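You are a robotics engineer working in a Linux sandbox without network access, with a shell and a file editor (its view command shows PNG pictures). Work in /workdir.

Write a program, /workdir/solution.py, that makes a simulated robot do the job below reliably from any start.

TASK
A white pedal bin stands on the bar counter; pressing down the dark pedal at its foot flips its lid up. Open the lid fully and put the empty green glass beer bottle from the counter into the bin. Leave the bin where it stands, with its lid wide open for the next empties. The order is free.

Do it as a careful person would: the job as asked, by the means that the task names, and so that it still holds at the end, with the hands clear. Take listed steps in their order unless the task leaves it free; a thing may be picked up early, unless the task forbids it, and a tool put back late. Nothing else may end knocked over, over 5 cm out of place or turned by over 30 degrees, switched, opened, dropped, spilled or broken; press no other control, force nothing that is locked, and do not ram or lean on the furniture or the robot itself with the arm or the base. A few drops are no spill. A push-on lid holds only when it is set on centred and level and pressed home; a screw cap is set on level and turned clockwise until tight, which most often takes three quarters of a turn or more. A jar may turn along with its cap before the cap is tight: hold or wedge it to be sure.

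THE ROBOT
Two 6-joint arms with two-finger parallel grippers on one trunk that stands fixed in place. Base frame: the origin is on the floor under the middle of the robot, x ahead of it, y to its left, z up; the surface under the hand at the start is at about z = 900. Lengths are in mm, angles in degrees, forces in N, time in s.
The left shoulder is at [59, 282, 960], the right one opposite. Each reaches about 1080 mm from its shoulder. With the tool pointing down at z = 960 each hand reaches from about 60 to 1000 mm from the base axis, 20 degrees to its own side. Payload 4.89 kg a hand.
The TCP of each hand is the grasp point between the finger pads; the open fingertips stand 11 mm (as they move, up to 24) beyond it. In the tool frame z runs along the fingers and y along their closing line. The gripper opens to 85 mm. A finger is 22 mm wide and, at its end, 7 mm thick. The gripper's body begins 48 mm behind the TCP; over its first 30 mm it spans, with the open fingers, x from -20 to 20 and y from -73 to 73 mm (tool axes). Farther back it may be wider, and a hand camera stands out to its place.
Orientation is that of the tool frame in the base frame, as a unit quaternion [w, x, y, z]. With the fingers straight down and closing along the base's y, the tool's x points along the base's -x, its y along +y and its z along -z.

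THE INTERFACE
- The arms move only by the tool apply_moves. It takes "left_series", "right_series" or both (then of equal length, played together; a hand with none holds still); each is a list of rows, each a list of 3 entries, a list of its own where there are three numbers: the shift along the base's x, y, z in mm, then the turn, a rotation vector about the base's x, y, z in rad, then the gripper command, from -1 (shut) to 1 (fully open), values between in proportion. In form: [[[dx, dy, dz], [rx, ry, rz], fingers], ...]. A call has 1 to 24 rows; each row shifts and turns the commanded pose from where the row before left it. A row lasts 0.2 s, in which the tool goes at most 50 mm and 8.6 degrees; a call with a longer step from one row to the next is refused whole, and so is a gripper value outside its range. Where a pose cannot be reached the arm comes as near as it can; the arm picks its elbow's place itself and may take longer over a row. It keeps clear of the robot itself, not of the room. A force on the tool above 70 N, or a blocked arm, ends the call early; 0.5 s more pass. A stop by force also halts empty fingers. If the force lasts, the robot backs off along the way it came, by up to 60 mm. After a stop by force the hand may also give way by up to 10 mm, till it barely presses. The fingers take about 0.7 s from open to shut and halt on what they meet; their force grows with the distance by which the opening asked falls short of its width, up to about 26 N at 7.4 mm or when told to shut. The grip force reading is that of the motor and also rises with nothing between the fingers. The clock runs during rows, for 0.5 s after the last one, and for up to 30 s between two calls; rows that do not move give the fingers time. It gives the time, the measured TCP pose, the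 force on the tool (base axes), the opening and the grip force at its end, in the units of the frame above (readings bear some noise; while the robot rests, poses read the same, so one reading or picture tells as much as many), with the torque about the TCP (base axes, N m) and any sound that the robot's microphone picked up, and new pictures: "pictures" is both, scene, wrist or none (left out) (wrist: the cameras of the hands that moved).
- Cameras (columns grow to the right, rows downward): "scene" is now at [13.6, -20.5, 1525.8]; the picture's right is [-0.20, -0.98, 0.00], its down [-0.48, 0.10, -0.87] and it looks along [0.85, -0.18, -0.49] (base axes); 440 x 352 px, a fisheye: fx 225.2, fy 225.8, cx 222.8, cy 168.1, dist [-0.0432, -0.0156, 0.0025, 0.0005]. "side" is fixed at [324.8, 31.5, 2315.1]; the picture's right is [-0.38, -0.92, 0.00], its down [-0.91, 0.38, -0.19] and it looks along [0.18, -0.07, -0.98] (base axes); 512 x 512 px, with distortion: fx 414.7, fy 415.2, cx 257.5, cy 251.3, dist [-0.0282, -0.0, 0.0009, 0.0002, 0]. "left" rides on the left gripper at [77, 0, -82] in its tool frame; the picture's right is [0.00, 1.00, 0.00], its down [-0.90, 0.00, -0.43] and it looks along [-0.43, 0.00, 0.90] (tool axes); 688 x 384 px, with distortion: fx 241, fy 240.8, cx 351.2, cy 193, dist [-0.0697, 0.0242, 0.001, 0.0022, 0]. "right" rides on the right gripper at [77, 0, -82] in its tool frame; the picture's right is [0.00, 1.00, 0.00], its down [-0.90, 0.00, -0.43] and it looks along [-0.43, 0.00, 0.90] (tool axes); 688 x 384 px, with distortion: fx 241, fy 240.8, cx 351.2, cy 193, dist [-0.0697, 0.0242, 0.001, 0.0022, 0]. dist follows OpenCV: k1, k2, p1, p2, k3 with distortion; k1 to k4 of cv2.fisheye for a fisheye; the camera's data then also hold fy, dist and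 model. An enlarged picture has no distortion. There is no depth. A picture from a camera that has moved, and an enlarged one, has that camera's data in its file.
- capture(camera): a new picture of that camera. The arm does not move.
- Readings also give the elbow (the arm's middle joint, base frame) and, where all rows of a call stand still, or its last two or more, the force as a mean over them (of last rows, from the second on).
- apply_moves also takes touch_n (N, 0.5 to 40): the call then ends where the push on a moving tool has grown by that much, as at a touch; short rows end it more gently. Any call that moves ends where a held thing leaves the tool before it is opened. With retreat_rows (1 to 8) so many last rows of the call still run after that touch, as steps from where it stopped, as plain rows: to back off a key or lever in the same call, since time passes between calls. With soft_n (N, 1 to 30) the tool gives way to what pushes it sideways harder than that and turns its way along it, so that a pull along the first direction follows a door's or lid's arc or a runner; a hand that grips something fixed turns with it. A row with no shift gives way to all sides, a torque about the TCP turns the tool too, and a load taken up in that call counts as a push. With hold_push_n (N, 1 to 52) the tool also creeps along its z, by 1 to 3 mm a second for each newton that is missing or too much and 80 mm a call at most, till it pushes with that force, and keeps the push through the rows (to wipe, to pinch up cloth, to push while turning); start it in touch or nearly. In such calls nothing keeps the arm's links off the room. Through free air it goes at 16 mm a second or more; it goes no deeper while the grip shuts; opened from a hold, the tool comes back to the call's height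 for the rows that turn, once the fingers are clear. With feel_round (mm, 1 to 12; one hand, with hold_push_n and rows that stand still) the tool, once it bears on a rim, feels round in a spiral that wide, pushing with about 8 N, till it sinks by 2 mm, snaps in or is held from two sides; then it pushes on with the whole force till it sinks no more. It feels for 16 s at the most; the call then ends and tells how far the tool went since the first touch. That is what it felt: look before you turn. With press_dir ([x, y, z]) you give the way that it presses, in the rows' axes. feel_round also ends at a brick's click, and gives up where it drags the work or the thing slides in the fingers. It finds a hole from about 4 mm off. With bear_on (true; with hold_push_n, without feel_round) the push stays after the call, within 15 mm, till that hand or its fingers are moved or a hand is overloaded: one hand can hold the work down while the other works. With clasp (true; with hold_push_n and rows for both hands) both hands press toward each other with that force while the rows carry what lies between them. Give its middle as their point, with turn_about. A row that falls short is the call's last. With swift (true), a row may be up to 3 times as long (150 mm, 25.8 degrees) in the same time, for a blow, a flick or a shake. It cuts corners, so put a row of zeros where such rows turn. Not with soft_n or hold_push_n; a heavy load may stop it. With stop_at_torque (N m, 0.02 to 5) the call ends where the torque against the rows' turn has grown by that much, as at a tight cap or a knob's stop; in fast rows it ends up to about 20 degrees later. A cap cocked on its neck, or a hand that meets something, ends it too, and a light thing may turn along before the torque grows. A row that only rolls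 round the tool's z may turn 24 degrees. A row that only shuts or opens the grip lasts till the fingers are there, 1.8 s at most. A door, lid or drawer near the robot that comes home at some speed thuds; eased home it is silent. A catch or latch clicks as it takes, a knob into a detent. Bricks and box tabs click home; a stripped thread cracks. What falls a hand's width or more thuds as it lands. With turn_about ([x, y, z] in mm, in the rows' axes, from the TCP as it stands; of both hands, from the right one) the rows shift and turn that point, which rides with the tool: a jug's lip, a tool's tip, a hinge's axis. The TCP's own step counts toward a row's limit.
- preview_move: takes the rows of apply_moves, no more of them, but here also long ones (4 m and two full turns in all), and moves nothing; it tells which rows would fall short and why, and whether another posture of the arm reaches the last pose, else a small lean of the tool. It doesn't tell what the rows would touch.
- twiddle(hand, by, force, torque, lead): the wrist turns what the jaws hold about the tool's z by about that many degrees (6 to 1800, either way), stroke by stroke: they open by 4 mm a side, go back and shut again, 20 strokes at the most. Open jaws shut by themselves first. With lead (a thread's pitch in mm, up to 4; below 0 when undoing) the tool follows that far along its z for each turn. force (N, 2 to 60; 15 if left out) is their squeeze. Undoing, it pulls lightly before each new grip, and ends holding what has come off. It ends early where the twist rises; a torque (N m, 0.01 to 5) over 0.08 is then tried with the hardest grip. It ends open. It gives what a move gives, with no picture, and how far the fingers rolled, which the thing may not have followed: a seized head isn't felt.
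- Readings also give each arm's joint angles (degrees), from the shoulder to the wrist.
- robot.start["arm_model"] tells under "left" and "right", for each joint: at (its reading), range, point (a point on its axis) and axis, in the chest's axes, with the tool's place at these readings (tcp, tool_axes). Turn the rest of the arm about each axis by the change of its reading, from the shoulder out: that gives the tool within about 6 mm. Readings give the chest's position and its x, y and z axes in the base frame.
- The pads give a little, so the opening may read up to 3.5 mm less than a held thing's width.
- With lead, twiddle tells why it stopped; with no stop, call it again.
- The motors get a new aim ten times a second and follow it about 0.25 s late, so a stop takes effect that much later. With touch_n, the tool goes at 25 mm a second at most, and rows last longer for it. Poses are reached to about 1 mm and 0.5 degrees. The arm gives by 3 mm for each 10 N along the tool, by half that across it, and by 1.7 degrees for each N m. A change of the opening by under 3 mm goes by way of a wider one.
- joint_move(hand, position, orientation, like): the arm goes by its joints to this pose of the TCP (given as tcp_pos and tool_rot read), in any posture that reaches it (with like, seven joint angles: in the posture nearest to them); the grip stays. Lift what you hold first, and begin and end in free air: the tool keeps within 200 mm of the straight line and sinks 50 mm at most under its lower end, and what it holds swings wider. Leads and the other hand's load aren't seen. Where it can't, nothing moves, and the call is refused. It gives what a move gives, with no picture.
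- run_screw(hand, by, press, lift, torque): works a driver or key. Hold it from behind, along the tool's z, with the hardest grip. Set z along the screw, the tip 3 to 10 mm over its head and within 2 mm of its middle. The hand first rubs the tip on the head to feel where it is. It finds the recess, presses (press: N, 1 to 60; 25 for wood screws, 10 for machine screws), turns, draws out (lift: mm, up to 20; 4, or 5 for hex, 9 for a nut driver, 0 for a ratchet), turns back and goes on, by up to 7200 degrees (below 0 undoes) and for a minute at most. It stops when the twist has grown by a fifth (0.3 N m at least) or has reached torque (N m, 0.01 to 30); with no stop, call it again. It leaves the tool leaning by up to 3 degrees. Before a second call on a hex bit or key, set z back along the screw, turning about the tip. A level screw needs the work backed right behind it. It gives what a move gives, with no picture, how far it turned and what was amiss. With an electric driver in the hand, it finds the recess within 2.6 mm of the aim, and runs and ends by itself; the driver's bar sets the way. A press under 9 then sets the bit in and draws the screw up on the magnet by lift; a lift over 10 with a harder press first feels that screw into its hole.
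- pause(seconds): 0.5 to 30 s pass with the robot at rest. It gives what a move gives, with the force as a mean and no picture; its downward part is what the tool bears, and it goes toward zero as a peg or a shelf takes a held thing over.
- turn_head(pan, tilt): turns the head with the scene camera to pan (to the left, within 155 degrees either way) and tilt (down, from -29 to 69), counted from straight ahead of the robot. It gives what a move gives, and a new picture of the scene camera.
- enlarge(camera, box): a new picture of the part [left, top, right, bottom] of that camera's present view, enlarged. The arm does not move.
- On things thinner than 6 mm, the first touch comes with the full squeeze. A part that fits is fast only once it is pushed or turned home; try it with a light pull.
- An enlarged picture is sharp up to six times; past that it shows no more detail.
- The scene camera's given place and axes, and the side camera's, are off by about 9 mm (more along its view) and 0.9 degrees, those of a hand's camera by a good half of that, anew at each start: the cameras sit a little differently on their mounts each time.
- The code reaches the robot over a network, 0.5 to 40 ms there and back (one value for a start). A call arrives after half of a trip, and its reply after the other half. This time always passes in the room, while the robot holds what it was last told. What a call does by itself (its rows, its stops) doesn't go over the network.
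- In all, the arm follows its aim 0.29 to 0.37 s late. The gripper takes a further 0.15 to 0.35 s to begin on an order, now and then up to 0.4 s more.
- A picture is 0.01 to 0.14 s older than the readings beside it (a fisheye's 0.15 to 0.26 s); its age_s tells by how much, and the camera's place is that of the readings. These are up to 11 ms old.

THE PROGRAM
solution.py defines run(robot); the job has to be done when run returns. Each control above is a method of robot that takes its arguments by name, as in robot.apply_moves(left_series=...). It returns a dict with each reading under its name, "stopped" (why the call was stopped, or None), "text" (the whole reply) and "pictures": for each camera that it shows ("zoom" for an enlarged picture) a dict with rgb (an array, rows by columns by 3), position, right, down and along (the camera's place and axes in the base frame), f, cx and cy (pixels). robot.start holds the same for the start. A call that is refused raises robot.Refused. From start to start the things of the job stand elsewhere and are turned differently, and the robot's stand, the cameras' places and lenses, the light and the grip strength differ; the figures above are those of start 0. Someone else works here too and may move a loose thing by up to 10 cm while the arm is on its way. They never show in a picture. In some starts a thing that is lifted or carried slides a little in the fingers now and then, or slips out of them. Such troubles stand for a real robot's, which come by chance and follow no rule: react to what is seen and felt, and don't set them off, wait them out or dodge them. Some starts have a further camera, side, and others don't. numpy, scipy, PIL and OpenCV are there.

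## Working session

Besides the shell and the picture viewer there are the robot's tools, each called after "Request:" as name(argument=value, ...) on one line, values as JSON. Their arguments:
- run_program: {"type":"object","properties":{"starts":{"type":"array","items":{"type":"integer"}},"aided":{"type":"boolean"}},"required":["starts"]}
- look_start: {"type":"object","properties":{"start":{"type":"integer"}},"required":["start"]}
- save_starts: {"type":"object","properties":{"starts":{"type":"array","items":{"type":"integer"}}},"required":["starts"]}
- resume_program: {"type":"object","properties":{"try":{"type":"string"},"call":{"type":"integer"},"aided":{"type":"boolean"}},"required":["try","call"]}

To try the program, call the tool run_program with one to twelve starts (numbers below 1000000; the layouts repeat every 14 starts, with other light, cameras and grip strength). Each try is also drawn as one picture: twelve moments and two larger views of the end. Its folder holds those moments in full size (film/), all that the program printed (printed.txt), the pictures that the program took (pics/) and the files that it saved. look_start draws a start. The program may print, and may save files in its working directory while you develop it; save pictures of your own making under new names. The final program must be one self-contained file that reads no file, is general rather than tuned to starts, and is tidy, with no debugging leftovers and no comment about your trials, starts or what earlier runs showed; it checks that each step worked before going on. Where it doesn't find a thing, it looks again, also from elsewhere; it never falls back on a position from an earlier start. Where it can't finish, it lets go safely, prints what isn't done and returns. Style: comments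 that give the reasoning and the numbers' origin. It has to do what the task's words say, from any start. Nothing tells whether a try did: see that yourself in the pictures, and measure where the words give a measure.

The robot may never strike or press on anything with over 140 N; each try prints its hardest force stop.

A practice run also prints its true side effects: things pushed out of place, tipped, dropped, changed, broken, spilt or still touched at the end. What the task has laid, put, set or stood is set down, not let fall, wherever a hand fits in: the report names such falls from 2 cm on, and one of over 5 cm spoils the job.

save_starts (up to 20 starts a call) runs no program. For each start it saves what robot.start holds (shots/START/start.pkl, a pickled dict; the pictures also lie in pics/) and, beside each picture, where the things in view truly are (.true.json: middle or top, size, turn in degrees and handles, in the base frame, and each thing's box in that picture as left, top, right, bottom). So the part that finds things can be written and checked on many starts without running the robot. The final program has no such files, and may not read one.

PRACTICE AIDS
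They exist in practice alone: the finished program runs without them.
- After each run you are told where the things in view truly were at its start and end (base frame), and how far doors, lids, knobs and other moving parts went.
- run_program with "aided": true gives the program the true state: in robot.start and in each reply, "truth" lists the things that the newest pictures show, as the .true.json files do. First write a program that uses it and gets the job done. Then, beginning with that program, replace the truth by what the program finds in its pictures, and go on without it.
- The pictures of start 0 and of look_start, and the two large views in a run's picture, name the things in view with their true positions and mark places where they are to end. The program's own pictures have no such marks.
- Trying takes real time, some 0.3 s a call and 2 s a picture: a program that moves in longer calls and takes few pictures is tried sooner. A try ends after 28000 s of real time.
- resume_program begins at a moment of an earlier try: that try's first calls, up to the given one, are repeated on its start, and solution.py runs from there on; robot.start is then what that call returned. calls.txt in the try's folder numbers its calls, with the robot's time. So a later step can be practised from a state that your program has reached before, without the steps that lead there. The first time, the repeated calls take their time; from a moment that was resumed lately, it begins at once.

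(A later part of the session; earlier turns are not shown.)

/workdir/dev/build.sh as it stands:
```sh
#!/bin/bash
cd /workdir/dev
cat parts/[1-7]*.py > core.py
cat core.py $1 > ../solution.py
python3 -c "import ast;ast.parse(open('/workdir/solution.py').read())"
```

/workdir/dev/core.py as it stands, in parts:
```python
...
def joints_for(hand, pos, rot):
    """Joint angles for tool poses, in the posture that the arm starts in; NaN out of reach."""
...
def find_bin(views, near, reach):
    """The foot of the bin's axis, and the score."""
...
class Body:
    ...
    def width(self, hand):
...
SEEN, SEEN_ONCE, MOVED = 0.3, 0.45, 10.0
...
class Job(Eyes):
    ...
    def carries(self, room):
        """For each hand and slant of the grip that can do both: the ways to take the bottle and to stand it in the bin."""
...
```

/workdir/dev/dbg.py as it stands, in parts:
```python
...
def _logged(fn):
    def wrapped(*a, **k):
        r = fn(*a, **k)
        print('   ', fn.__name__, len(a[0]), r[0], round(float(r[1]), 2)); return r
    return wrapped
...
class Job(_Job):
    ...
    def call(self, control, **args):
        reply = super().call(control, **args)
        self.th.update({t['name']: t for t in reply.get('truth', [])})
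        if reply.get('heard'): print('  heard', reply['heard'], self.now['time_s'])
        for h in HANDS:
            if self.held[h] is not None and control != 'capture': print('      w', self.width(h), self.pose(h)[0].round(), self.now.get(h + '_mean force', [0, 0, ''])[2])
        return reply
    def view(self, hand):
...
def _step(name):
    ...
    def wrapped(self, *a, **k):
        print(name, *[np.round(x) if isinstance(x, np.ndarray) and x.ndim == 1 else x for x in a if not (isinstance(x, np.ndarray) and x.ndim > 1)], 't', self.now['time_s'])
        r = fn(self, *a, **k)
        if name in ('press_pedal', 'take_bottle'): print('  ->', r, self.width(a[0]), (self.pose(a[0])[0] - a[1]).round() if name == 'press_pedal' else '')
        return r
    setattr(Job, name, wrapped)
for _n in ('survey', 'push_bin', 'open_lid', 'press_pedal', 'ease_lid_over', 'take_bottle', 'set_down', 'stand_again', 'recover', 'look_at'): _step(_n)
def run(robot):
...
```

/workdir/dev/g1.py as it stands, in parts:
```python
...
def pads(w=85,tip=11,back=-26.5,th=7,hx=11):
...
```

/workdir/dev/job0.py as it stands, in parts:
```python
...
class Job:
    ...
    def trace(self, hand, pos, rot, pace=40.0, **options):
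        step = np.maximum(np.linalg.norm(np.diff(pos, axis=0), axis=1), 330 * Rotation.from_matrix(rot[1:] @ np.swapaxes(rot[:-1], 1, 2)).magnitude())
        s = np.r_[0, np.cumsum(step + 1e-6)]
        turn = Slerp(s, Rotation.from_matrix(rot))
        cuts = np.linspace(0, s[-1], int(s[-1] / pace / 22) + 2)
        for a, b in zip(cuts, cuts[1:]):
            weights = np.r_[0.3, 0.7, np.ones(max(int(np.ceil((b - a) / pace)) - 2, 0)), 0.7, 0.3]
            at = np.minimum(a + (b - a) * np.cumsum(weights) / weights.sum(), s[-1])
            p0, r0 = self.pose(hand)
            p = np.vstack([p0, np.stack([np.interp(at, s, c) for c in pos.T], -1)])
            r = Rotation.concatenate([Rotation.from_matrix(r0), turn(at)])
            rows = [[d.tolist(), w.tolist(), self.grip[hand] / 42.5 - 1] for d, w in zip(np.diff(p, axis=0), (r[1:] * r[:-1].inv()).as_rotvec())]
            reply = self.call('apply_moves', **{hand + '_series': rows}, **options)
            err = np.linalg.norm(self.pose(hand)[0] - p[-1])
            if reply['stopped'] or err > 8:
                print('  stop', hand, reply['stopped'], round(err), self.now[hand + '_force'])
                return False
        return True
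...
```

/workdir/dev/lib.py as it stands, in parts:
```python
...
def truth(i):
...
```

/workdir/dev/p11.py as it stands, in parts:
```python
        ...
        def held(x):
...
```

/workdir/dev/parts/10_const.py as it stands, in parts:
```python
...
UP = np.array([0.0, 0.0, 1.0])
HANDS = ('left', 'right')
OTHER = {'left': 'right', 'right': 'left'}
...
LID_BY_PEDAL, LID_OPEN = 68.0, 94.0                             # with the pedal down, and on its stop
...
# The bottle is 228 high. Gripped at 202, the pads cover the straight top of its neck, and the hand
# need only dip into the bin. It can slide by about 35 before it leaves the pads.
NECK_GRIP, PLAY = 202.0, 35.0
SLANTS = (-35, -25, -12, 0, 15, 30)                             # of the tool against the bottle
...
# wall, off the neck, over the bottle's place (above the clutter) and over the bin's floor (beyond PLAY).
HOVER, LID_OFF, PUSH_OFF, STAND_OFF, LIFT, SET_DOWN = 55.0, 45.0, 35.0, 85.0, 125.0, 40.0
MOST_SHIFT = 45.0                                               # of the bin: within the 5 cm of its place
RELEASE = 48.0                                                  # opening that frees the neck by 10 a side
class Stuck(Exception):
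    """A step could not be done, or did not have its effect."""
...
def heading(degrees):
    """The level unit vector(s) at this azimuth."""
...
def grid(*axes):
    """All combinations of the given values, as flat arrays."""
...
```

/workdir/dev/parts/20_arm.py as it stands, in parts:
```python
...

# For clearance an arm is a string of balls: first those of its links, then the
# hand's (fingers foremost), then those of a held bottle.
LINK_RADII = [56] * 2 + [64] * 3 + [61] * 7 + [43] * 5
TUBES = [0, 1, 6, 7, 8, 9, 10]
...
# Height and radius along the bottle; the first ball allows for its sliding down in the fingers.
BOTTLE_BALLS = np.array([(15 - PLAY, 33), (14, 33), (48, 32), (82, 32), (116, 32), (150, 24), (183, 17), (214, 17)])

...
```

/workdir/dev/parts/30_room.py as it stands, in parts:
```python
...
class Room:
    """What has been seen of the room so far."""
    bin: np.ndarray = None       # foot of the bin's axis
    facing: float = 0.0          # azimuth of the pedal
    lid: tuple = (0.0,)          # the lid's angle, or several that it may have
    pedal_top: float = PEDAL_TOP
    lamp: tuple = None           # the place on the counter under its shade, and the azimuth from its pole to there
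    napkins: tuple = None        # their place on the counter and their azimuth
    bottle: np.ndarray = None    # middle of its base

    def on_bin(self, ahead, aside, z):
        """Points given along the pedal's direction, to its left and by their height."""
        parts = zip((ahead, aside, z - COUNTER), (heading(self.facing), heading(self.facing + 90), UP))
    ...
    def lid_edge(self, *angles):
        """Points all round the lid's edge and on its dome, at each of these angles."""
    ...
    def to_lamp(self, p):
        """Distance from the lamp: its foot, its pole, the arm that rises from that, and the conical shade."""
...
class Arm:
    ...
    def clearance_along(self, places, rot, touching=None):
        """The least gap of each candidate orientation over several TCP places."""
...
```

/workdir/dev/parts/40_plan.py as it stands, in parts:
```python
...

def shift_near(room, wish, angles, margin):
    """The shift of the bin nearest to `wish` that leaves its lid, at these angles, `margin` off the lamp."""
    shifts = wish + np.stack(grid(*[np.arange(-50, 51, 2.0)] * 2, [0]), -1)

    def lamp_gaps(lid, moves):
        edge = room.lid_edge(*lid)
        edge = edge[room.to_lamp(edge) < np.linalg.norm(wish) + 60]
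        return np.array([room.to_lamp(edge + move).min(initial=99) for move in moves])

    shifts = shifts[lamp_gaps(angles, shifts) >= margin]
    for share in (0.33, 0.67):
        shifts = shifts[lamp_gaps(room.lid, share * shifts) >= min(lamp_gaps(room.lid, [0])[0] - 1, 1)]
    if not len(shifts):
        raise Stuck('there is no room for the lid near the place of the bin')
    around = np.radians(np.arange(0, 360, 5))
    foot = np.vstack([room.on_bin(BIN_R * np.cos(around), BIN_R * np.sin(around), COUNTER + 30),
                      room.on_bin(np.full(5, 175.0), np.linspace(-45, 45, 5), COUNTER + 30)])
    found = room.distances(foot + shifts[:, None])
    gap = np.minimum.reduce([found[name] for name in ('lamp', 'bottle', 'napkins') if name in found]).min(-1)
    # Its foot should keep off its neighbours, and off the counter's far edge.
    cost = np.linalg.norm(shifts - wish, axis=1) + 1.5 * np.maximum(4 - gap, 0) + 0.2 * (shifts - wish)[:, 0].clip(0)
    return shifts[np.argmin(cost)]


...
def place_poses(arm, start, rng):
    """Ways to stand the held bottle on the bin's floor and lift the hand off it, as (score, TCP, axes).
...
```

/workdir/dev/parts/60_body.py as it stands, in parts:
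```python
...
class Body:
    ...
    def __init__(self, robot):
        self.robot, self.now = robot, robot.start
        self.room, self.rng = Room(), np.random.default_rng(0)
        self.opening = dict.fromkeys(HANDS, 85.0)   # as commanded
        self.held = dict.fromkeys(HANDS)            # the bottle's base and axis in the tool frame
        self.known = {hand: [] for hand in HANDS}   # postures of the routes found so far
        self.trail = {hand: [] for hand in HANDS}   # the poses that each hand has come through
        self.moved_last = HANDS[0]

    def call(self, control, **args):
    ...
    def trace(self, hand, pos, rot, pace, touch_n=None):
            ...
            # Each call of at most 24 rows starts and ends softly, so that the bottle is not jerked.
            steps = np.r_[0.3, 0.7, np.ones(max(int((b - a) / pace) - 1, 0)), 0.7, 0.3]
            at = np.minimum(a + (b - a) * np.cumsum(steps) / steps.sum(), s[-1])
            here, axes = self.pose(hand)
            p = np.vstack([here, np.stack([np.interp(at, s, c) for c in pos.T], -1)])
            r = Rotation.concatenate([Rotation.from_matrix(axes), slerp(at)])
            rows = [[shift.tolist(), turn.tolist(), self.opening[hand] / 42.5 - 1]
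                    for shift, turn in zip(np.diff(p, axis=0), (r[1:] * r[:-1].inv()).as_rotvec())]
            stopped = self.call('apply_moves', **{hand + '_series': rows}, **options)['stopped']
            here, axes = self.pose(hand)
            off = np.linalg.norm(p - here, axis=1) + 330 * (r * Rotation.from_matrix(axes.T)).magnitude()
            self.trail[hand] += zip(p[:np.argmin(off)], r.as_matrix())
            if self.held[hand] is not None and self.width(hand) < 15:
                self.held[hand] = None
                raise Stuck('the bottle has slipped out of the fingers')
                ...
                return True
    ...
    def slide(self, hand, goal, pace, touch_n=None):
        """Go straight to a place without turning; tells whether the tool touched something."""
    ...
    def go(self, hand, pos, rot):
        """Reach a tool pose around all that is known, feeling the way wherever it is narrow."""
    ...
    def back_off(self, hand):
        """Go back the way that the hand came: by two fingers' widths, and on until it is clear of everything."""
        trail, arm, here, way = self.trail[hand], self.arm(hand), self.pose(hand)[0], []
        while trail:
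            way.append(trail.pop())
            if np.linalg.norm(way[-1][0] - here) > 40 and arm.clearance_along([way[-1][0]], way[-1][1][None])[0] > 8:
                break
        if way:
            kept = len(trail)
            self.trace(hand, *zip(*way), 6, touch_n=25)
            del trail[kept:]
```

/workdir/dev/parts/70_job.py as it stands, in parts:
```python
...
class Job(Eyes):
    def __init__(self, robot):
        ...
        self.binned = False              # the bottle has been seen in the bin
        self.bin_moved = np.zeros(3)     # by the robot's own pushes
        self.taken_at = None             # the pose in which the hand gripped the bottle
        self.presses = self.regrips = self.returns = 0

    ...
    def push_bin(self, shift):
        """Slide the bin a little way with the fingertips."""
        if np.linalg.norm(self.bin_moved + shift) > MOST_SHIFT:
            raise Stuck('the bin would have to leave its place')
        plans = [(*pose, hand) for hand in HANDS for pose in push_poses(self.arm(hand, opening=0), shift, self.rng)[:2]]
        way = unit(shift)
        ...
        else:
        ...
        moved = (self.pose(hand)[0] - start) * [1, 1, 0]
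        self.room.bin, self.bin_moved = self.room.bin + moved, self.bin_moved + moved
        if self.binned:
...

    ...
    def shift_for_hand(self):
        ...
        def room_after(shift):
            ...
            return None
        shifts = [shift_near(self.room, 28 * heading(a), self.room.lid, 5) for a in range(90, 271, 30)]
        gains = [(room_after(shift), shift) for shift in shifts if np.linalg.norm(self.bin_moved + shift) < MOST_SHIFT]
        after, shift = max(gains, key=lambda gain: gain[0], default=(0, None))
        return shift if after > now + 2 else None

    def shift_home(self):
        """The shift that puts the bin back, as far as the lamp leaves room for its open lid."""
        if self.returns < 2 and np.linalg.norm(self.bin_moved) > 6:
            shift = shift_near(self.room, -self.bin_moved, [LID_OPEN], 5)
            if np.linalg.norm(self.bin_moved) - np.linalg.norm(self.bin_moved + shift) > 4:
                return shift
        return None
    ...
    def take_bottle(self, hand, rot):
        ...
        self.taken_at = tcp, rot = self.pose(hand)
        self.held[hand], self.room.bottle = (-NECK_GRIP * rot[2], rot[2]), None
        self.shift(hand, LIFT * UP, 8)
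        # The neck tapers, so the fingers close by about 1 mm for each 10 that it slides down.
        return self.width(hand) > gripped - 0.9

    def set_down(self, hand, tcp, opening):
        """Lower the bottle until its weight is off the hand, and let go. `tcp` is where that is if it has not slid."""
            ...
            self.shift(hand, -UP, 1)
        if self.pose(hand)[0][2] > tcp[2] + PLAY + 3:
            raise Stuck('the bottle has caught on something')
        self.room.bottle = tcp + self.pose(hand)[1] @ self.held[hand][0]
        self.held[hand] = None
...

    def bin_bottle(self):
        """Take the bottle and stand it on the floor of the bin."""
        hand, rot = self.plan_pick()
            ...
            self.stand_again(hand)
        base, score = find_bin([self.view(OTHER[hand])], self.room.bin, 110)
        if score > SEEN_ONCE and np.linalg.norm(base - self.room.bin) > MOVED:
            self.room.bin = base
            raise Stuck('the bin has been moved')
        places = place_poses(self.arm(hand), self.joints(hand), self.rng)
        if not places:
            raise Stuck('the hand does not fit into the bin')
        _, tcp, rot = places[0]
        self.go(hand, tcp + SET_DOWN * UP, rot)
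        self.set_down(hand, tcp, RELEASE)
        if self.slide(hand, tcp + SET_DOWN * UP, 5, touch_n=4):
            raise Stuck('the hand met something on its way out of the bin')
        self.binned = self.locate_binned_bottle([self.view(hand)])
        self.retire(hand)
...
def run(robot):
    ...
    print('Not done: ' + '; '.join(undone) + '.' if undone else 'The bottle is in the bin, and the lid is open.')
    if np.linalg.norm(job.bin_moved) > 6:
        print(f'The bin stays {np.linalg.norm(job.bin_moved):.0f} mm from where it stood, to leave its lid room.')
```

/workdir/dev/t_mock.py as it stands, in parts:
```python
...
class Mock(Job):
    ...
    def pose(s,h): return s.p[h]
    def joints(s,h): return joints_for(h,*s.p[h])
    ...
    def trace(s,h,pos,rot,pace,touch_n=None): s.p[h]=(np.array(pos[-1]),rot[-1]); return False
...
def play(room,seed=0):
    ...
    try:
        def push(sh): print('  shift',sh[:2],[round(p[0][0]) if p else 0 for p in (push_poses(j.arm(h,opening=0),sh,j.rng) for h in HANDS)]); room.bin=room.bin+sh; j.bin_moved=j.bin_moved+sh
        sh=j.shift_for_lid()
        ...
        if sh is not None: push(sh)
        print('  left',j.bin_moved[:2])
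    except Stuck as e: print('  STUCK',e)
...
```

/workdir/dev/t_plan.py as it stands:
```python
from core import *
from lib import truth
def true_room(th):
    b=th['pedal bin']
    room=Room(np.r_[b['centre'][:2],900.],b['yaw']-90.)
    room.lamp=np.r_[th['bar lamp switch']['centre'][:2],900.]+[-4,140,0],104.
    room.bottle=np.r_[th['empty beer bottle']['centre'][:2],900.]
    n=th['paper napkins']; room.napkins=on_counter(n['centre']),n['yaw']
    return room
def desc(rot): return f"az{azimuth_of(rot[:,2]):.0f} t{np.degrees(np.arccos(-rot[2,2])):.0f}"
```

View /workdir/runs/023_start20/film.png

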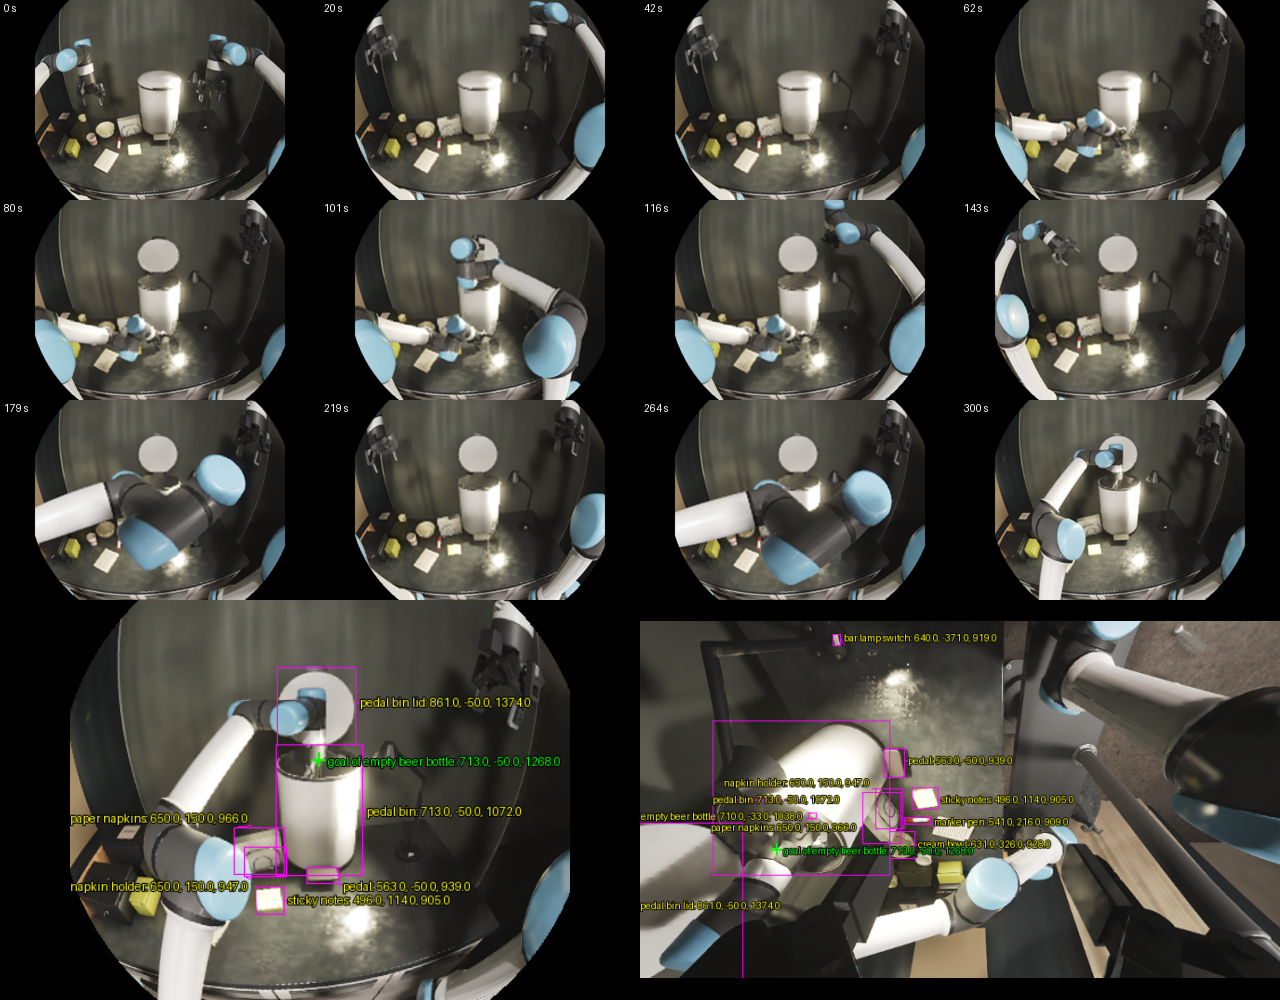

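```bash
cd /workdir/dev; cp -r parts parts_v1; python3 - <<'EOF'
def edit(name, *pairs):
    s=open('parts/'+name).read()
    for a,b in pairs:
        assert s.count(a)==1,(name,a,s.count(a))
        s=s.replace(a,b)
    open('parts/'+name,'w').write(s)

edit('10_const.py',
("need only dip into the bin. It can slide by about 35 before it leaves the pads.","need only dip into the bin. It can slide by about 40 before it leaves the pads."),
("NECK_GRIP, PLAY = 202.0, 35.0","NECK_GRIP, PLAY = 202.0, 40.0"),
("55.0, 45.0, 35.0, 85.0, 125.0, 40.0","55.0, 45.0, 35.0, 85.0, 135.0, 46.0"),
("MOST_SHIFT = 45.0   ","MOST_SHIFT = 43.0   "))
edit('20_arm.py',
("""# For clearance an arm is a string of balls: first those of its links, then the
# hand's (fingers foremost), then those of a held bottle.
""","""# For clearance an arm is a string of balls: first those of its links, then the hand's (fingers foremost),
# then those of a held bottle. The sizes are measured; the forearm takes up more room than its bare tube.
"""),
("BOTTLE_BALLS = np.array([(15 - PLAY, 33), (14, 33),","BOTTLE_BALLS = np.array([(20 - PLAY, 33), (14, 33),"))
edit('40_plan.py',
('''def shift_near(room, wish, angles, margin):
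    """The shift of the bin nearest to `wish` that leaves its lid, at these angles, `margin` off the lamp."""
    shifts = wish + np.stack(grid(*[np.arange(-50, 51, 2.0)] * 2, [0]), -1)

    def lamp_gaps(lid, moves):
        edge = room.lid_edge(*lid)
        edge = edge[room.to_lamp(edge) < np.linalg.norm(wish) + 60]
        return np.array([room.to_lamp(edge + move).min(initial=99) for move in moves])
''','''def shift_near(room, wish, angles, margin):
    """The shift of the bin nearest to `wish` that leaves its lid, at these angles, `margin` off the lamp."""
    shifts = np.stack(grid(*[np.arange(-50, 51, 2.0)] * 2, [0]), -1)
    shifts = shifts[np.linalg.norm(shifts, axis=1) <= MOST_SHIFT] - room.shifted

    def lamp_gaps(lid, moves):
        edge = room.lid_edge(*lid)
        edge = edge[room.to_lamp(edge) < 2 * MOST_SHIFT]
        return np.array([room.to_lamp(edge + move).min(initial=99) for move in moves])
'''))
edit('30_room.py',
("from","from") if False else ("    facing: float = 0.0          # azimuth of the pedal\n","    shifted: tuple = (0, 0, 0)   # how far the robot's own pushes have moved it\n    facing: float = 0.0          # azimuth of the pedal\n"))
edit('60_body.py',
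("""        self.moved_last = HANDS[0]
""","""        self.moved_last, self.in_touch = HANDS[0], dict.fromkeys(HANDS, False)
"""),
("""            stopped = self.call('apply_moves', **{hand + '_series': rows}, **options)['stopped']
            here, axes = self.pose(hand)
""","""            reply = self.call('apply_moves', **{hand + '_series': rows}, **options)
            stopped = 'the arm leant on something' if 'leant on' in reply['text'] else reply['stopped']
            self.in_touch[hand] = bool(stopped)
            here, axes = self.pose(hand)
"""),
('''        """Go back the way that the hand came: by two fingers' widths, and on until it is clear of everything."""
        trail, arm, here, way = self.trail[hand], self.arm(hand), self.pose(hand)[0], []
        while trail:
            way.append(trail.pop())
            if np.linalg.norm(way[-1][0] - here) > 40 and arm.clearance_along([way[-1][0]], way[-1][1][None])[0] > 8:
                break
        if way:
            kept = len(trail)
            self.trace(hand, *zip(*way), 6, touch_n=25)
            del trail[kept:]''','''        """Go back the way that the hand came until it is clear; from a touch, by two fingers' widths at least."""
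        trail, arm, way = self.trail[hand], self.arm(hand), [self.pose(hand)]
        while trail and (np.linalg.norm(way[-1][0] - way[0][0]) < 44 * self.in_touch[hand]
                         or arm.clearance_along([way[-1][0]], way[-1][1][None])[0] < 8):
            way.append(trail.pop())
        if len(way) > 1:
            kept = len(trail)
            try:
                self.trace(hand, *zip(*way[1:]), 6, touch_n=25)
            finally:
                del trail[kept:]'''))
edit('70_job.py',
("""        self.bin_moved = np.zeros(3)     # by the robot's own pushes
""",""),
("""        if np.linalg.norm(self.bin_moved + shift) > MOST_SHIFT:
            raise Stuck('the bin would have to leave its place')
""",""),
("self.room.bin, self.bin_moved = self.room.bin + moved, self.bin_moved + moved","self.room.bin, self.room.shifted = self.room.bin + moved, self.room.shifted + moved"),
("""        shifts = [shift_near(self.room, 28 * heading(a), self.room.lid, 5) for a in range(90, 271, 30)]
        gains = [(room_after(shift), shift) for shift in shifts if np.linalg.norm(self.bin_moved + shift) < MOST_SHIFT]
        after, shift = max(gains, key=lambda gain: gain[0], default=(0, None))
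""","""        wishes = MOST_SHIFT * heading(np.arange(90, 271, 30)) - self.room.shifted
        shifts = [shift_near(self.room, wish, self.room.lid, 5) for wish in wishes]
        after, shift = max(((room_after(shift), shift) for shift in shifts), key=lambda gain: gain[0])
"""),
("""        if self.returns < 2 and np.linalg.norm(self.bin_moved) > 6:
            shift = shift_near(self.room, -self.bin_moved, [LID_OPEN], 5)
            if np.linalg.norm(self.bin_moved) - np.linalg.norm(self.bin_moved + shift) > 4:
""","""        off = np.array(self.room.shifted)
        if self.returns < 3 and np.linalg.norm(off) > 6:
            shift = shift_near(self.room, -off, [LID_OPEN], 5)
            if np.linalg.norm(off) - np.linalg.norm(off + shift) > 4:
"""),
("""        self.held[hand], self.room.bottle = (-NECK_GRIP * rot[2], rot[2]), None
        self.shift(hand, LIFT * UP, 8)
        # The neck tapers, so the fingers close by about 1 mm for each 10 that it slides down.
""","""        self.held[hand] = -NECK_GRIP * rot[2], rot[2]
        try:
            self.shift(hand, LIFT * UP, 8)
        finally:
            # Whether it is still held or has slipped out, the way to get clear is now up.
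            self.trail[hand] = [(tcp + LIFT * UP, rot)]
        self.room.bottle = None
        # The neck tapers, so the fingers close by about 1 mm for each 7 that it slides down.
"""),
("""        if self.pose(hand)[0][2] > tcp[2] + PLAY + 3:
            raise Stuck('the bottle has caught on something')
""",""),
('''    def bin_bottle(self):
''','''    def carry_in(self, hand, choice):
        """Bring the held bottle down onto the bin's floor, in the best way or in the next best, and let go."""
        base, score = find_bin([self.view(OTHER[hand])], self.room.bin, 110)
        if score > SEEN_ONCE and np.linalg.norm(base - self.room.bin) > MOVED:
            self.room.bin = base
        places = place_poses(self.arm(hand), self.joints(hand), self.rng)
        if not places:
            raise Stuck('the hand does not fit into the bin')
        _, tcp, rot = places[choice % len(places)]
        self.go(hand, tcp + SET_DOWN * UP, rot)
        self.set_down(hand, tcp, RELEASE)
        if self.slide(hand, tcp + SET_DOWN * UP, 5, touch_n=4):
            raise Stuck('the hand met something on its way out of the bin')

    def bin_bottle(self):
'''),
("""        base, score = find_bin([self.view(OTHER[hand])], self.room.bin, 110)
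        if score > SEEN_ONCE and np.linalg.norm(base - self.room.bin) > MOVED:
            self.room.bin = base
            raise Stuck('the bin has been moved')
        places = place_poses(self.arm(hand), self.joints(hand), self.rng)
        if not places:
            raise Stuck('the hand does not fit into the bin')
        _, tcp, rot = places[0]
        self.go(hand, tcp + SET_DOWN * UP, rot)
        self.set_down(hand, tcp, RELEASE)
        if self.slide(hand, tcp + SET_DOWN * UP, 5, touch_n=4):
            raise Stuck('the hand met something on its way out of the bin')
        self.binned =""","""        try:
            self.carry_in(hand, 0)
        except Stuck as trouble:
            if self.held[hand] is None:
                raise
            # A second try from here leaves the bottle less time to slide than carrying it back would.
            print(f'Setback: {trouble}.')
            self.back_off(hand)
            self.carry_in(hand, 1)
        self.binned ="""),
("""    if np.linalg.norm(job.bin_moved) > 6:
        print(f'The bin stays {np.linalg.norm(job.bin_moved):.0f} mm from""","""    if np.linalg.norm(job.room.shifted) > 6:
        print(f'The bin stays {np.linalg.norm(job.room.shifted):.0f} mm from"""),
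)
s=open('t_mock.py').read().replace('j.bin_moved=j.bin_moved+sh','room.shifted=room.shifted+sh').replace('j.bin_moved[:2]','room.shifted[:2]'); open('t_mock.py','w').write(s)
s=open('t_plan.py').read().replace("room=Room(np.r_[b['centre'][:2],900.],b['yaw']-90.)","room=Room(bin=np.r_[b['centre'][:2],900.],facing=b['yaw']-90.)"); open('t_plan.py','w').write(s)
EOF
./build.sh dbg.py; export OMP_NUM_THREADS=1 OPENBLAS_NUM_THREADS=1; (timeout 550 python3 t_mock.py 1 15 3 > o1.txt 2>&1 &  timeout 550 python3 t_mock.py 11 25 5 2 10 13 > o2.txt 2>&1; wait); cat o1.txt o2.txt
```

```text
layout 1
  shift [18.  0.] [21, 21]
  open left az-81 t25 clear [25.]
  shift [-6. 38.] [0, 21]
    route left len 896 clear 14 strain 0.75 2.3s
  place left 13 az-48 t35 [  8. -43. 226.]
    route left len 912 clear 14 strain 0.74 1.3s
    route left len 1088 clear 15 strain 0.00 0.9s
  shift [ -4. -44.] [22, 8]
  left [ 8. -6.]
  71s
layout 15
  shift [18.  0.] [21, 21]
  open left az-100 t25 clear [25.]
  shift [-6. 40.] [0, 21]
    route left len 912 clear 14 strain 0.73 2.4s
  place left 13 az-56 t35 [  3. -43. 226.]
    route left len 904 clear 14 strain 0.74 1.2s
    route left len 1072 clear 15 strain 0.00 0.9s
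  shift [ -2. -40.] [22, 11]
  left [10.  0.]
  72s
layout 3
  shift [-2. 16.] [0, 21]
  open right az22 t30 clear [25.]
    route right len 608 clear 31 strain 0.85 0.8s
  place right 27 az180 t0 [  2. -18. 226.]
    route right len 752 clear 31 strain 0.89 0.9s
  shift [  2. -16.] [21, 7]
  left [0. 0.]
  30s
layout 11
  shift [-12.  12.] [0, 10]
  open left az-73 t22 clear [25.]
    route right len 1992 clear 15 strain 1.00 3.6s
  place right 12 az40 t35 [ 24.  23. 226.]
    route right len 1336 clear 19 strain 0.58 3.7s
  left [-12.  12.]
  29s
layout 25
  shift [-12.  12.] [0, 9]
  open left az-93 t26 clear [25.]
    route right len 1408 clear 20 strain 0.60 4.0s
  place right 11 az30 t35 [ 34.   6. 226.]
    route right len 1336 clear 18 strain 0.80 1.9s
  left [-12.  12.]
  30s
layout 5
  shift [ 0. 24.] [0, 21]
  open left az-99 t38 clear [22.]
    route left len 1152 clear 30 strain 0.51 1.8s
  place left 26 az-116 t35 [-13. -53. 226.]
    route left len 1144 clear 30 strain 0.51 1.6s
  shift [  0. -24.] [19, 0]
  left [0. 0.]
  32s
layout 2
  open right az-1 t25 clear [25.]
    route right len 976 clear 36 strain 0.66 2.3s
  place right 11 az117 t25 [-18.  -1. 226.]
    route right len 960 clear 31 strain 0.71 1.4s
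  left (0, 0)
  22s
layout 10
  open right az-19 t27 clear [25.]
    route left len 576 clear 14 strain 0.80 2.1s
  place left 27 az-66 t25 [ 10. -34. 226.]
    route left len 536 clear 14 strain 0.86 1.3s
  left (0, 0)
  24s
layout 13
  open right az-1 t25 clear [25.]
    route left len 648 clear 14 strain 0.61 1.3s
  place left 27 az-101 t35 [-17. -53. 226.]
    route left len 640 clear 14 strain 0.61 1.1s
  left (0, 0)
  18s
```

```bash
cd /workdir/dev; cat > b8.py <<'EOF'
from t_mock import *
for L in map(int,sys.argv[1:]):
    room=true_room(truth(L)); room.lid=(94,); j=Mock(room); print('L',L)
    for sc,carrying,picks,places in j.carries(room):
        h=carrying.hand
        print(round(sc,1),h,'slant',round(np.degrees(np.arctan2(-carrying.held[1][0],-carrying.held[1][2]))),'pick',round(picks[0][0]),desc(picks[0][2]),np.degrees(joints_for(h,picks[0][1]+LIFT*UP,picks[0][2])),'place',round(places[0][0]),desc(places[0][2]),np.degrees(joints_for(h,*places[0][1:])))
EOF
python3 b8.py 2 13 10 4
```

```text
L 2
8.9 right slant -25 pick 50 az-114 t25 [ -5. -11.  87.  68. 114. -70.] place 10 az116 t25 [ 7. 37. 44. 73. 66. 70.]
7.7 right slant -12 pick 36 az-108 t12 [-13. -15.  90.  73. 102. -85.] place 8 az140 t12 [ 9. 37. 42. 71. 81. 48.]
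5.6 right slant -35 pick 51 az-108 t35 [  0.  -9.  88.  66. 123. -68.] place 7 az113 t35 [ 6. 37. 46. 71. 57. 69.]
L 13
23.3 left slant -35 pick 51 az-84 t35 [ 48.  43.  30. 103.  70. 149.] place 25 az-102 t35 [19. 47. 33. 85. 55. 98.]
23.0 left slant 30 pick 31 az-78 t30 [ 49.  47.  20.  94.  76. -25.] place 25 az-93 t30 [ 20.  47.  33.  90.  61. -71.]
8.9 right slant -12 pick 49 az-108 t12 [ -5.  -7.  83.  73. 102. -76.] place 9 az141 t12 [13. 42. 33. 68. 81. 51.]
7.2 right slant -35 pick 51 az-108 t35 [  6.  -0.  79.  63. 122. -62.] place 9 az-78 t35 [ 26.  46.  32.  68. 124. -73.]
6.9 right slant -25 pick 50 az-108 t25 [  2.  -3.  81.  68. 113. -68.] place 8 az-70 t25 [ 25.  42.  37.  77. 115. -85.]
L 10
23.6 left slant -25 pick 29 az-66 t25 [ 45.  47.  19.  89.  81. 161.] place 25 az-77 t25 [ 24.  46.  35.  97.  70. 130.]
20.2 left slant 30 pick 50 az-54 t30 [ 46.  40.  34. 103.  86.  -7.] place 22 az-90 t30 [ 24.  48.  32.  93.  63. -63.]
19.7 left slant -35 pick 45 az-72 t35 [ 43.  37.  41. 109.  74. 155.] place 21 az-99 t35 [ 22.  49.  31.  89.  56. 106.]
13.9 right slant -25 pick 50 az-54 t25 [   8.   -6.   88.   95.  112. -120.] place 15 az-84 t25 [ 21.  43.  34.  70. 114. -73.]
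13.9 right slant -35 pick 51 az-72 t35 [ 14.  -1.  84.  87. 125. -95.] place 16 az-90 t35 [ 22.  44.  34.  63. 122. -64.]
9.9 right slant 30 pick 50 az-66 t30 [ 11.  -3.  86.  90. 119.  75.] place 11 az-94 t30 [ 20.  40.  39.  66. 117. 118.]
9.8 right slant -12 pick 49 az-48 t12 [   2.   -4.   83.   87.   99. -131.] place 10 az144 t12 [ 9. 38. 40. 69. 81. 45.]
L 4
23.7 left slant -25 pick 37 az-18 t25 [  43.   24.   56.  103.  100. -157.] place 25 az-81 t25 [ 24.  46.  35.  94.  69. 125.]
21.9 left slant 30 pick 50 az6 t30 [ 47.  27.  51.  98. 114.  49.] place 23 az-86 t30 [ 24.  48.  32.  95.  64. -58.]
20.7 left slant -35 pick 51 az-12 t35 [  45.   21.   65.  116.  108. -152.] place 22 az-101 t35 [ 23.  48.  32.  89.  56. 105.]
13.1 left slant -12 pick 22 az-54 t12 [ 38.  30.  41.  83.  87. 165.] place 14 az-43 t12 [ 27.  47.  30.  88.  87. 164.]
9.4 right slant -25 pick 41 az-30 t25 [  23.   -0.   84.   99.  110. -130.] place 11 az121 t25 [ 7. 37. 43. 70. 67. 64.]
7.4 right slant -12 pick 30 az-36 t12 [  19.    4.   75.   86.  100. -126.] place 8 az136 t12 [ 9. 35. 46. 73. 80. 52.]
6.3 right slant -35 pick 44 az-24 t35 [  26.   -3.   92.  113.  116. -136.] place 8 az-81 t35 [ 23.  38.  45.  74. 124. -73.]
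```

```bash
cd /workdir/dev; sed -i 's/85.0, 135.0, 46.0/85.0, 125.0, 46.0/' parts/10_const.py; python3 - <<'EOF'
s=open('dbg.py').read()
s=s.replace("""        for h in HANDS:
            if self.held[h] is not None and control != 'capture': print('      w', self.width(h), self.pose(h)[0].round(), self.now.get(h + '_mean force', [0, 0, ''])[2])
""","""        for x in reply:
            if 'leant' in x: print('  LEANT', x, self.now['time_s'])
        for h in HANDS:
            if self.held[h] is not None and control != 'capture': print(f"w{self.width(h)}@{self.pose(h)[0][2]:.0f}", end=' ')
""")
s=s.replace("print('   ', fn.__name__, len(a[0]), r[0], round(float(r[1]), 2)); return r","open('finds.txt', 'a').write(f'{fn.__name__} {len(a[0])} {r[0]} {r[1]:.2f}\\n'); return r")
s=s.replace("'look_at')","'look_at', 'carry_in')")
s=s.replace("        r = fn(self, *a, **k)\n        if name in","        open('finds.txt', 'a').write(f'== {name} {self.now[\"time_s\"]}\\n')\n        r = fn(self, *a, **k)\n        if name in")
s=s.replace("        print(name, *[","        if name != 'survey': print(name, *[")
open('dbg.py','w').write(s)
EOF
./build.sh dbg.py
```

```text
(no output)
```

Request:
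run_program(starts=[43,30,32,36])

```text
start 43: the program ran to its end; ended at 1491 s after 428 calls; force stops 0; side effects: none; picture: runs/030_start43/film.png
truly, at the start (base frame, mm): pedal bin lid middle [802.0, -163.0, 1263.0], turned to -0.0 degrees (shut 0.0, open 94.0); empty beer bottle middle [305.0, -31.0, 1014.0], turned -60.0 degrees; pedal bin middle [802.0, -164.0, 1072.0], turned -178.0 degrees; paper cup middle [560.0, 352.0, 933.0], turned -90.0 degrees; olive money case lid middle [616.0, 471.0, 979.0], turned to -0.0 degrees (shut 0.0, open 95.0); yellow token tin lid middle [455.0, 479.0, 969.0], turned to -0.0 degrees (shut 0.0, open 95.0); cream bowl middle [657.0, 276.0, 928.0], turned -90.0 degrees; order pad middle [430.0, 227.0, 904.0], turned -110.0 degrees; marker pen middle [567.0, 166.0, 909.0], turned 5.0 degrees; paper napkins middle [676.0, 100.0, 966.0], turned -70.0 degrees; yellow token tin middle [456.0, 479.0, 930.0], turned -86.0 degrees; olive money case middle [617.0, 471.0, 935.0], turned -86.0 degrees; bar lamp switch middle [690.0, -421.0, 919.0], turned to 10.0 degrees (shut -10.0, open 10.0); sticky notes middle [522.0, 64.0, 905.0], turned -80.0 degrees; napkin holder middle [676.0, 100.0, 947.0], turned -70.0 degrees; cash box lid middle [421.0, 637.0, 1005.0], turned to -0.0 degrees (shut 0.0, open 100.0)
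truly, at the end (base frame, mm): pedal bin lid middle [816.0, -274.0, 1374.0], turned to 94.0 degrees (shut 0.0, open 94.0); empty beer bottle middle [245.0, 126.0, 28.0], turned -149.0 degrees; pedal bin middle [813.0, -126.0, 1072.0], turned -179.0 degrees
truly, parts that move: pedal bin lid turns from 0 (shut) to 94 (open) degrees: -0 at the start, -0 to 94 on the way, 94 at the end; olive money case lid turns from 0 (shut) to 95 (open) degrees: -0 at the start, -0 to -0 on the way, -0 at the end; yellow token tin lid turns from 0 (shut) to 95 (open) degrees: -0 at the start, -0 to -0 on the way, -0 at the end; bar lamp switch turns from -10 (shut) to 10 (open) degrees: 10 at the start, 10 to 10 on the way, 10 at the end; cash box lid turns from 0 (shut) to 100 (open) degrees: -0 at the start, -0 to -0 on the way, -0 at the end; pedal turns from 0 (shut) to 6 (open) degrees: -0 at the start, -0 to 6.5 on the way, -0 at the end; cash box key turns from 0 (shut) to 90 (open) degrees: -0 at the start, -0 to -0 on the way, -0 at the end; black coin case lid turns from 0 (shut) to 95 (open) degrees: -0 at the start, -0 to -0 on the way, -0 at the end
400.  250. 1020.] [ 1. -1. -1.] 400 t 692.0
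look_at [ 780. -330. 1020.] [ 1.  1. -1.] 400 t 715.2
look_at [ 813. -129. 1128.] [-0. -0. -1.] 280 t 728.8
Setback: the bottle is not in sight.
recover t 756.0
look_at [ 156. -441. 1020.] [ 1. -1. -1.] 400 t 789.5
look_at [ 621.  306. 1020.] [ 1.  1. -1.] 400 t 807.1
look_at [ 320. -100. 1020.] [-1.  1. -1.] 400 t 820.6
look_at [ 550. -400. 1020.] [-1. -1. -1.] 400 t 830.7
look_at [ 400.  250. 1020.] [ 1. -1. -1.] 400 t 844.6
look_at [ 780. -330. 1020.] [ 1.  1. -1.] 400 t 867.1
look_at [ 813. -129. 1128.] [-0. -0. -1.] 280 t 881.2
Setback: the bottle is not in sight.
recover t 898.4
look_at [ 562.  344. 1020.] [ 1. -1. -1.] 400 t 939.3
look_at [ 563.  344. 1020.] [ 1.  1. -1.] 400 t 957.1
look_at [ 320. -100. 1020.] [-1.  1. -1.] 400 t 967.3
look_at [ 550. -400. 1020.] [-1. -1. -1.] 400 t 977.5
look_at [ 400.  250. 1020.] [ 1. -1. -1.] 400 t 1001.7
look_at [ 780. -330. 1020.] [ 1.  1. -1.] 400 t 1021.1
look_at [ 813. -128. 1128.] [-0. -0. -1.] 280 t 1034.6
Setback: the bottle is not in sight.
recover t 1061.2
look_at [ 567.  343. 1020.] [ 1. -1. -1.] 400 t 1096.5
look_at [ 567.  343. 1020.] [ 1.  1. -1.] 400 t 1110.8
look_at [ 320. -100. 1020.] [-1.  1. -1.] 400 t 1119.9
look_at [ 550. -400. 1020.] [-1. -1. -1.] 400 t 1129.5
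look_at [ 400.  250. 1020.] [ 1. -1. -1.] 400 t 1143.8
look_at [ 780. -330. 1020.] [ 1.  1. -1.] 400 t 1155.8
look_at [ 812. -129. 1128.] [-0. -0. -1.] 280 t 1169.0
Setback: the bottle is not in sight.
recover t 1195.2
look_at [ 568.  364. 1020.] [ 1. -1. -1.] 400 t 1228.1
look_at [ 162.  453. 1020.] [ 1.  1. -1.] 400 t 1240.7
look_at [ 320. -100. 1020.] [-1.  1. -1.] 400 t 1254.3
look_at [ 550. -400. 1020.] [-1. -1. -1.] 400 t 1263.7
look_at [ 400.  250. 1020.] [ 1. -1. -1.] 400 t 1286.8
look_at [ 780. -330. 1020.] [ 1.  1. -1.] 400 t 1308.8
look_at [ 813. -129. 1128.] [-0. -0. -1.] 280 t 1321.2
Setback: the bottle is not in sight.
recover t 1347.6
look_at [ 577.  345. 1020.] [ 1. -1. -1.] 400 t 1380.3
look_at [ 583.  425. 1020.] [ 1.  1. -1.] 400 t 1394.9
look_at [ 320. -100. 1020.] [-1.  1. -1.] 400 t 1404.0
look_at [ 550. -400. 1020.] [-1. -1. -1.] 400 t 1414.3
look_at [ 400.  250. 1020.] [ 1. -1. -1.] 400 t 1439.0
look_at [ 780. -330. 1020.] [ 1.  1. -1.] 400 t 1458.1
look_at [ 813. -129. 1128.] [-0. -0. -1.] 280 t 1471.5
Setback: the bottle is not in sight.
recover t 1489.0
Not done: the bottle is not in the bin.
The bin stays 41 mm from where it stood, to leave its lid room.
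cpu 484

start 30: the program ran to its end; ended at 437 s after 153 calls; force stops 0; side effects: none; picture: runs/030_start30/film.png
truly, at the start (base frame, mm): pedal bin lid middle [750.0, -100.0, 1263.0], turned to -0.0 degrees (shut 0.0, open 94.0); empty beer bottle middle [431.0, -414.0, 1014.0], turned -37.0 degrees; pedal bin middle [751.0, -100.0, 1072.0], turned -90.0 degrees; paper cup middle [572.0, 352.0, 933.0], turned -90.0 degrees; yellow token tin lid middle [467.0, 479.0, 969.0], turned to -0.0 degrees (shut 0.0, open 95.0); olive money case lid middle [628.0, 471.0, 979.0], turned to -0.0 degrees (shut 0.0, open 95.0); order pad middle [442.0, 227.0, 904.0], turned -110.0 degrees; cream bowl middle [668.0, 276.0, 928.0], turned -90.0 degrees; marker pen middle [578.0, 166.0, 909.0], turned 5.0 degrees; pedal middle [601.0, -100.0, 939.0], turned to -0.0 degrees (shut 0.0, open 6.0); bar lamp switch middle [640.0, -421.0, 919.0], turned to 10.0 degrees (shut -10.0, open 10.0); paper napkins middle [688.0, 100.0, 966.0], turned -70.0 degrees; yellow token tin middle [468.0, 479.0, 930.0], turned -86.0 degrees; olive money case middle [629.0, 471.0, 935.0], turned -86.0 degrees; sticky notes middle [534.0, 64.0, 905.0], turned -80.0 degrees; napkin holder middle [688.0, 100.0, 947.0], turned -70.0 degrees
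truly, at the end (base frame, mm): pedal bin lid middle [899.0, -100.0, 1374.0], turned to 94.0 degrees (shut 0.0, open 94.0); empty beer bottle middle [735.0, -101.0, 1038.0], turned -125.0 degrees; pedal bin middle [751.0, -100.0, 1072.0], turned -90.0 degrees
truly, parts that move: pedal bin lid turns from 0 (shut) to 94 (open) degrees: -0 at the start, -0 to 94 on the way, 94 at the end; yellow token tin lid turns from 0 (shut) to 95 (open) degrees: -0 at the start, -0 to -0 on the way, -0 at the end; olive money case lid turns from 0 (shut) to 95 (open) degrees: -0 at the start, -0 to -0 on the way, -0 at the end; pedal turns from 0 (shut) to 6 (open) degrees: -0 at the start, -0 to 6.5 on the way, -0 at the end; bar lamp switch turns from -10 (shut) to 10 (open) degrees: 10 at the start, 10 to 10 on the way, 10 at the end
open_lid t 35.3
press_pedal right [ 583. -103.  973.] t 59.6
  heard click 68.9
  -> None 0.0 [  1.   0. -33.]
ease_lid_over left t 91.7
take_bottle left t 173.6
w23.7@1227   -> False 23.7 
stand_again left t 216.6
w23.7@1149 set_down left [ 430. -413. 1103.] 85 t 220.6
w23.7@1149 w23.7@1148 w23.7@1148 w23.7@1148 w23.7@1148 take_bottle left t 234.7
w26.7@1228   -> True 26.7 
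carry_in left 0 t 247.8
Setback: there is no clear way for the left hand.
w26.7@1227 carry_in left 1 t 249.9
Setback: there is no clear way for the left hand.
recover t 249.9
stand_again left t 249.9
w26.7@1148 set_down left [ 433. -417. 1102.] 85 t 254.6
w26.7@1148 w26.7@1120 w26.7@1103 w26.7@1103 w26.7@1103 w26.7@1103 take_bottle right t 314.9
w28.7@1228   -> True 28.7 
carry_in right 0 t 353.5
w28.7@1263 w27.1@1443 w27.0@1226 w27.0@1172 set_down right [ 734. -100. 1126.] 48.0 t 372.8
w27.0@1172 w27.0@1144 w27.0@1129 w27.0@1129 w27.0@1129 w27.0@1129 The bottle is in the bin, and the lid is open.
cpu 86

start 32: the program ran to its end; ended at 326 s after 110 calls; force stops 0; side effects: none; picture: runs/030_start32/film.png
truly, at the start (base frame, mm): pedal bin lid middle [744.0, -100.0, 1263.0], turned to -0.0 degrees (shut 0.0, open 94.0); empty beer bottle middle [540.0, -154.0, 1014.0], turned -82.0 degrees; pedal bin middle [745.0, -100.0, 1072.0], turned -90.0 degrees; paper cup middle [565.0, 352.0, 933.0], turned -90.0 degrees; yellow token tin lid middle [460.0, 479.0, 969.0], turned to -0.0 degrees (shut 0.0, open 95.0); olive money case lid middle [621.0, 471.0, 979.0], turned to -0.0 degrees (shut 0.0, open 95.0); order pad middle [436.0, 227.0, 904.0], turned -110.0 degrees; cream bowl middle [662.0, 276.0, 928.0], turned -90.0 degrees; marker pen middle [572.0, 166.0, 909.0], turned 5.0 degrees; pedal middle [595.0, -100.0, 939.0], turned to -0.0 degrees (shut 0.0, open 6.0); paper napkins middle [681.0, 100.0, 966.0], turned -70.0 degrees; bar lamp switch middle [640.0, -421.0, 919.0], turned to 10.0 degrees (shut -10.0, open 10.0); yellow token tin middle [461.0, 479.0, 930.0], turned -86.0 degrees; olive money case middle [622.0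, 471.0, 935.0], turned -86.0 degrees; sticky notes middle [528.0, 64.0, 905.0], turned -80.0 degrees; napkin holder middle [681.0, 100.0, 947.0], turned -70.0 degrees
truly, at the end (base frame, mm): pedal bin lid middle [893.0, -100.0, 1374.0], turned to 94.0 degrees (shut 0.0, open 94.0); empty beer bottle middle [751.0, -141.0, 1038.0], turned -130.0 degrees; pedal bin middle [745.0, -100.0, 1072.0], turned -90.0 degrees
truly, parts that move: pedal bin lid turns from 0 (shut) to 94 (open) degrees: -0 at the start, -0 to 94 on the way, 94 at the end; yellow token tin lid turns from 0 (shut) to 95 (open) degrees: -0 at the start, -0 to -0 on the way, -0 at the end; olive money case lid turns from 0 (shut) to 95 (open) degrees: -0 at the start, -0 to -0 on the way, -0 at the end; pedal turns from 0 (shut) to 6 (open) degrees: -0 at the start, -0 to 6.5 on the way, -0 at the end; bar lamp switch turns from -10 (shut) to 10 (open) degrees: 10 at the start, 10 to 10 on the way, 10 at the end
open_lid t 36.3
press_pedal left [580. -79. 970.] t 59.7
  heard click 69.4
  -> None 0.0 [ -0.   1. -34.]
ease_lid_over right t 92.9
take_bottle left t 178.8
w27.0@1227   -> True 27.0 
carry_in left 0 t 229.5
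w27.0@1204 w27.0@1211 w27.0@1408 w27.0@1228 w27.0@1171 set_down left [ 745. -132. 1126.] 48.0 t 257.3
w27.0@1171 w27.0@1143 w27.0@1128 w27.0@1128 w27.0@1128 w27.0@1128 w27.0@1128 w27.0@1128 The bottle is in the bin, and the lid is open.
cpu 69

start 36: the program ran to its end; ended at 332 s after 117 calls; force stops 0; side effects: none; picture: runs/030_start36/film.png
truly, at the start (base frame, mm): pedal bin lid middle [771.0, -85.0, 1263.0], turned to -0.0 degrees (shut 0.0, open 94.0); empty beer bottle middle [555.0, -104.0, 1014.0], turned 104.0 degrees; pedal bin middle [772.0, -85.0, 1072.0], turned -96.0 degrees; order pad middle [479.0, 277.0, 904.0], turned -110.0 degrees; paper cup middle [609.0, 402.0, 933.0], turned -90.0 degrees; marker pen middle [616.0, 216.0, 909.0], turned 5.0 degrees; yellow token tin lid middle [504.0, 529.0, 969.0], turned to -0.0 degrees (shut 0.0, open 95.0); paper napkins middle [725.0, 150.0, 966.0], turned -70.0 degrees; cream bowl middle [706.0, 326.0, 928.0], turned -90.0 degrees; bar lamp switch middle [690.0, -371.0, 919.0], turned to 10.0 degrees (shut -10.0, open 10.0); sticky notes middle [571.0, 114.0, 905.0], turned -80.0 degrees; pedal middle [623.0, -69.0, 939.0], turned to -0.0 degrees (shut 0.0, open 6.0); olive money case lid middle [665.0, 521.0, 979.0], turned to -0.0 degrees (shut 0.0, open 95.0); yellow token tin middle [505.0, 529.0, 930.0], turned -86.0 degrees; napkin holder middle [725.0, 150.0, 947.0], turned -70.0 degrees; olive money case middle [666.0, 521.0, 935.0], turned -86.0 degrees
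truly, at the end (base frame, mm): pedal bin lid middle [919.0, -100.0, 1374.0], turned to 94.0 degrees (shut 0.0, open 94.0); empty beer bottle middle [767.0, -120.0, 1038.0], turned 109.0 degrees; pedal bin middle [772.0, -85.0, 1072.0], turned -96.0 degrees
truly, parts that move: pedal bin lid turns from 0 (shut) to 94 (open) degrees: -0 at the start, -0 to 94 on the way, 94 at the end; yellow token tin lid turns from 0 (shut) to 95 (open) degrees: -0 at the start, -0 to -0 on the way, -0 at the end; bar lamp switch turns from -10 (shut) to 10 (open) degrees: 10 at the start, 10 to 10 on the way, 10 at the end; pedal turns from 0 (shut) to 6 (open) degrees: -0 at the start, -0 to 6.5 on the way, -0 at the end; olive money case lid turns from 0 (shut) to 95 (open) degrees: -0 at the start, -0 to -0 on the way, -0 at the end
open_lid t 36.5
press_pedal left [607. -54. 969.] t 63.6
  heard click 73.4
  -> None 0.0 [ -0.   1. -34.]
ease_lid_over right t 93.8
take_bottle left t 175.5
w24.8@1227   -> False 24.8 
stand_again left t 220.7
w24.8@1148 set_down left [ 554. -104. 1102.] 85 t 224.8
w24.8@1148 w24.8@1131 w24.8@1131 w24.8@1131 w24.8@1131 take_bottle left t 241.0
w26.6@1226   -> True 26.6 
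carry_in left 0 t 254.4
w26.6@1506 w26.5@1224 w26.5@1172 set_down left [ 775. -118. 1126.] 48.0 t 268.2
w26.5@1172 w26.5@1144 w26.5@1137 w26.5@1138 w26.5@1137 w26.5@1137 The bottle is in the bin, and the lid is open.
cpu 61
```

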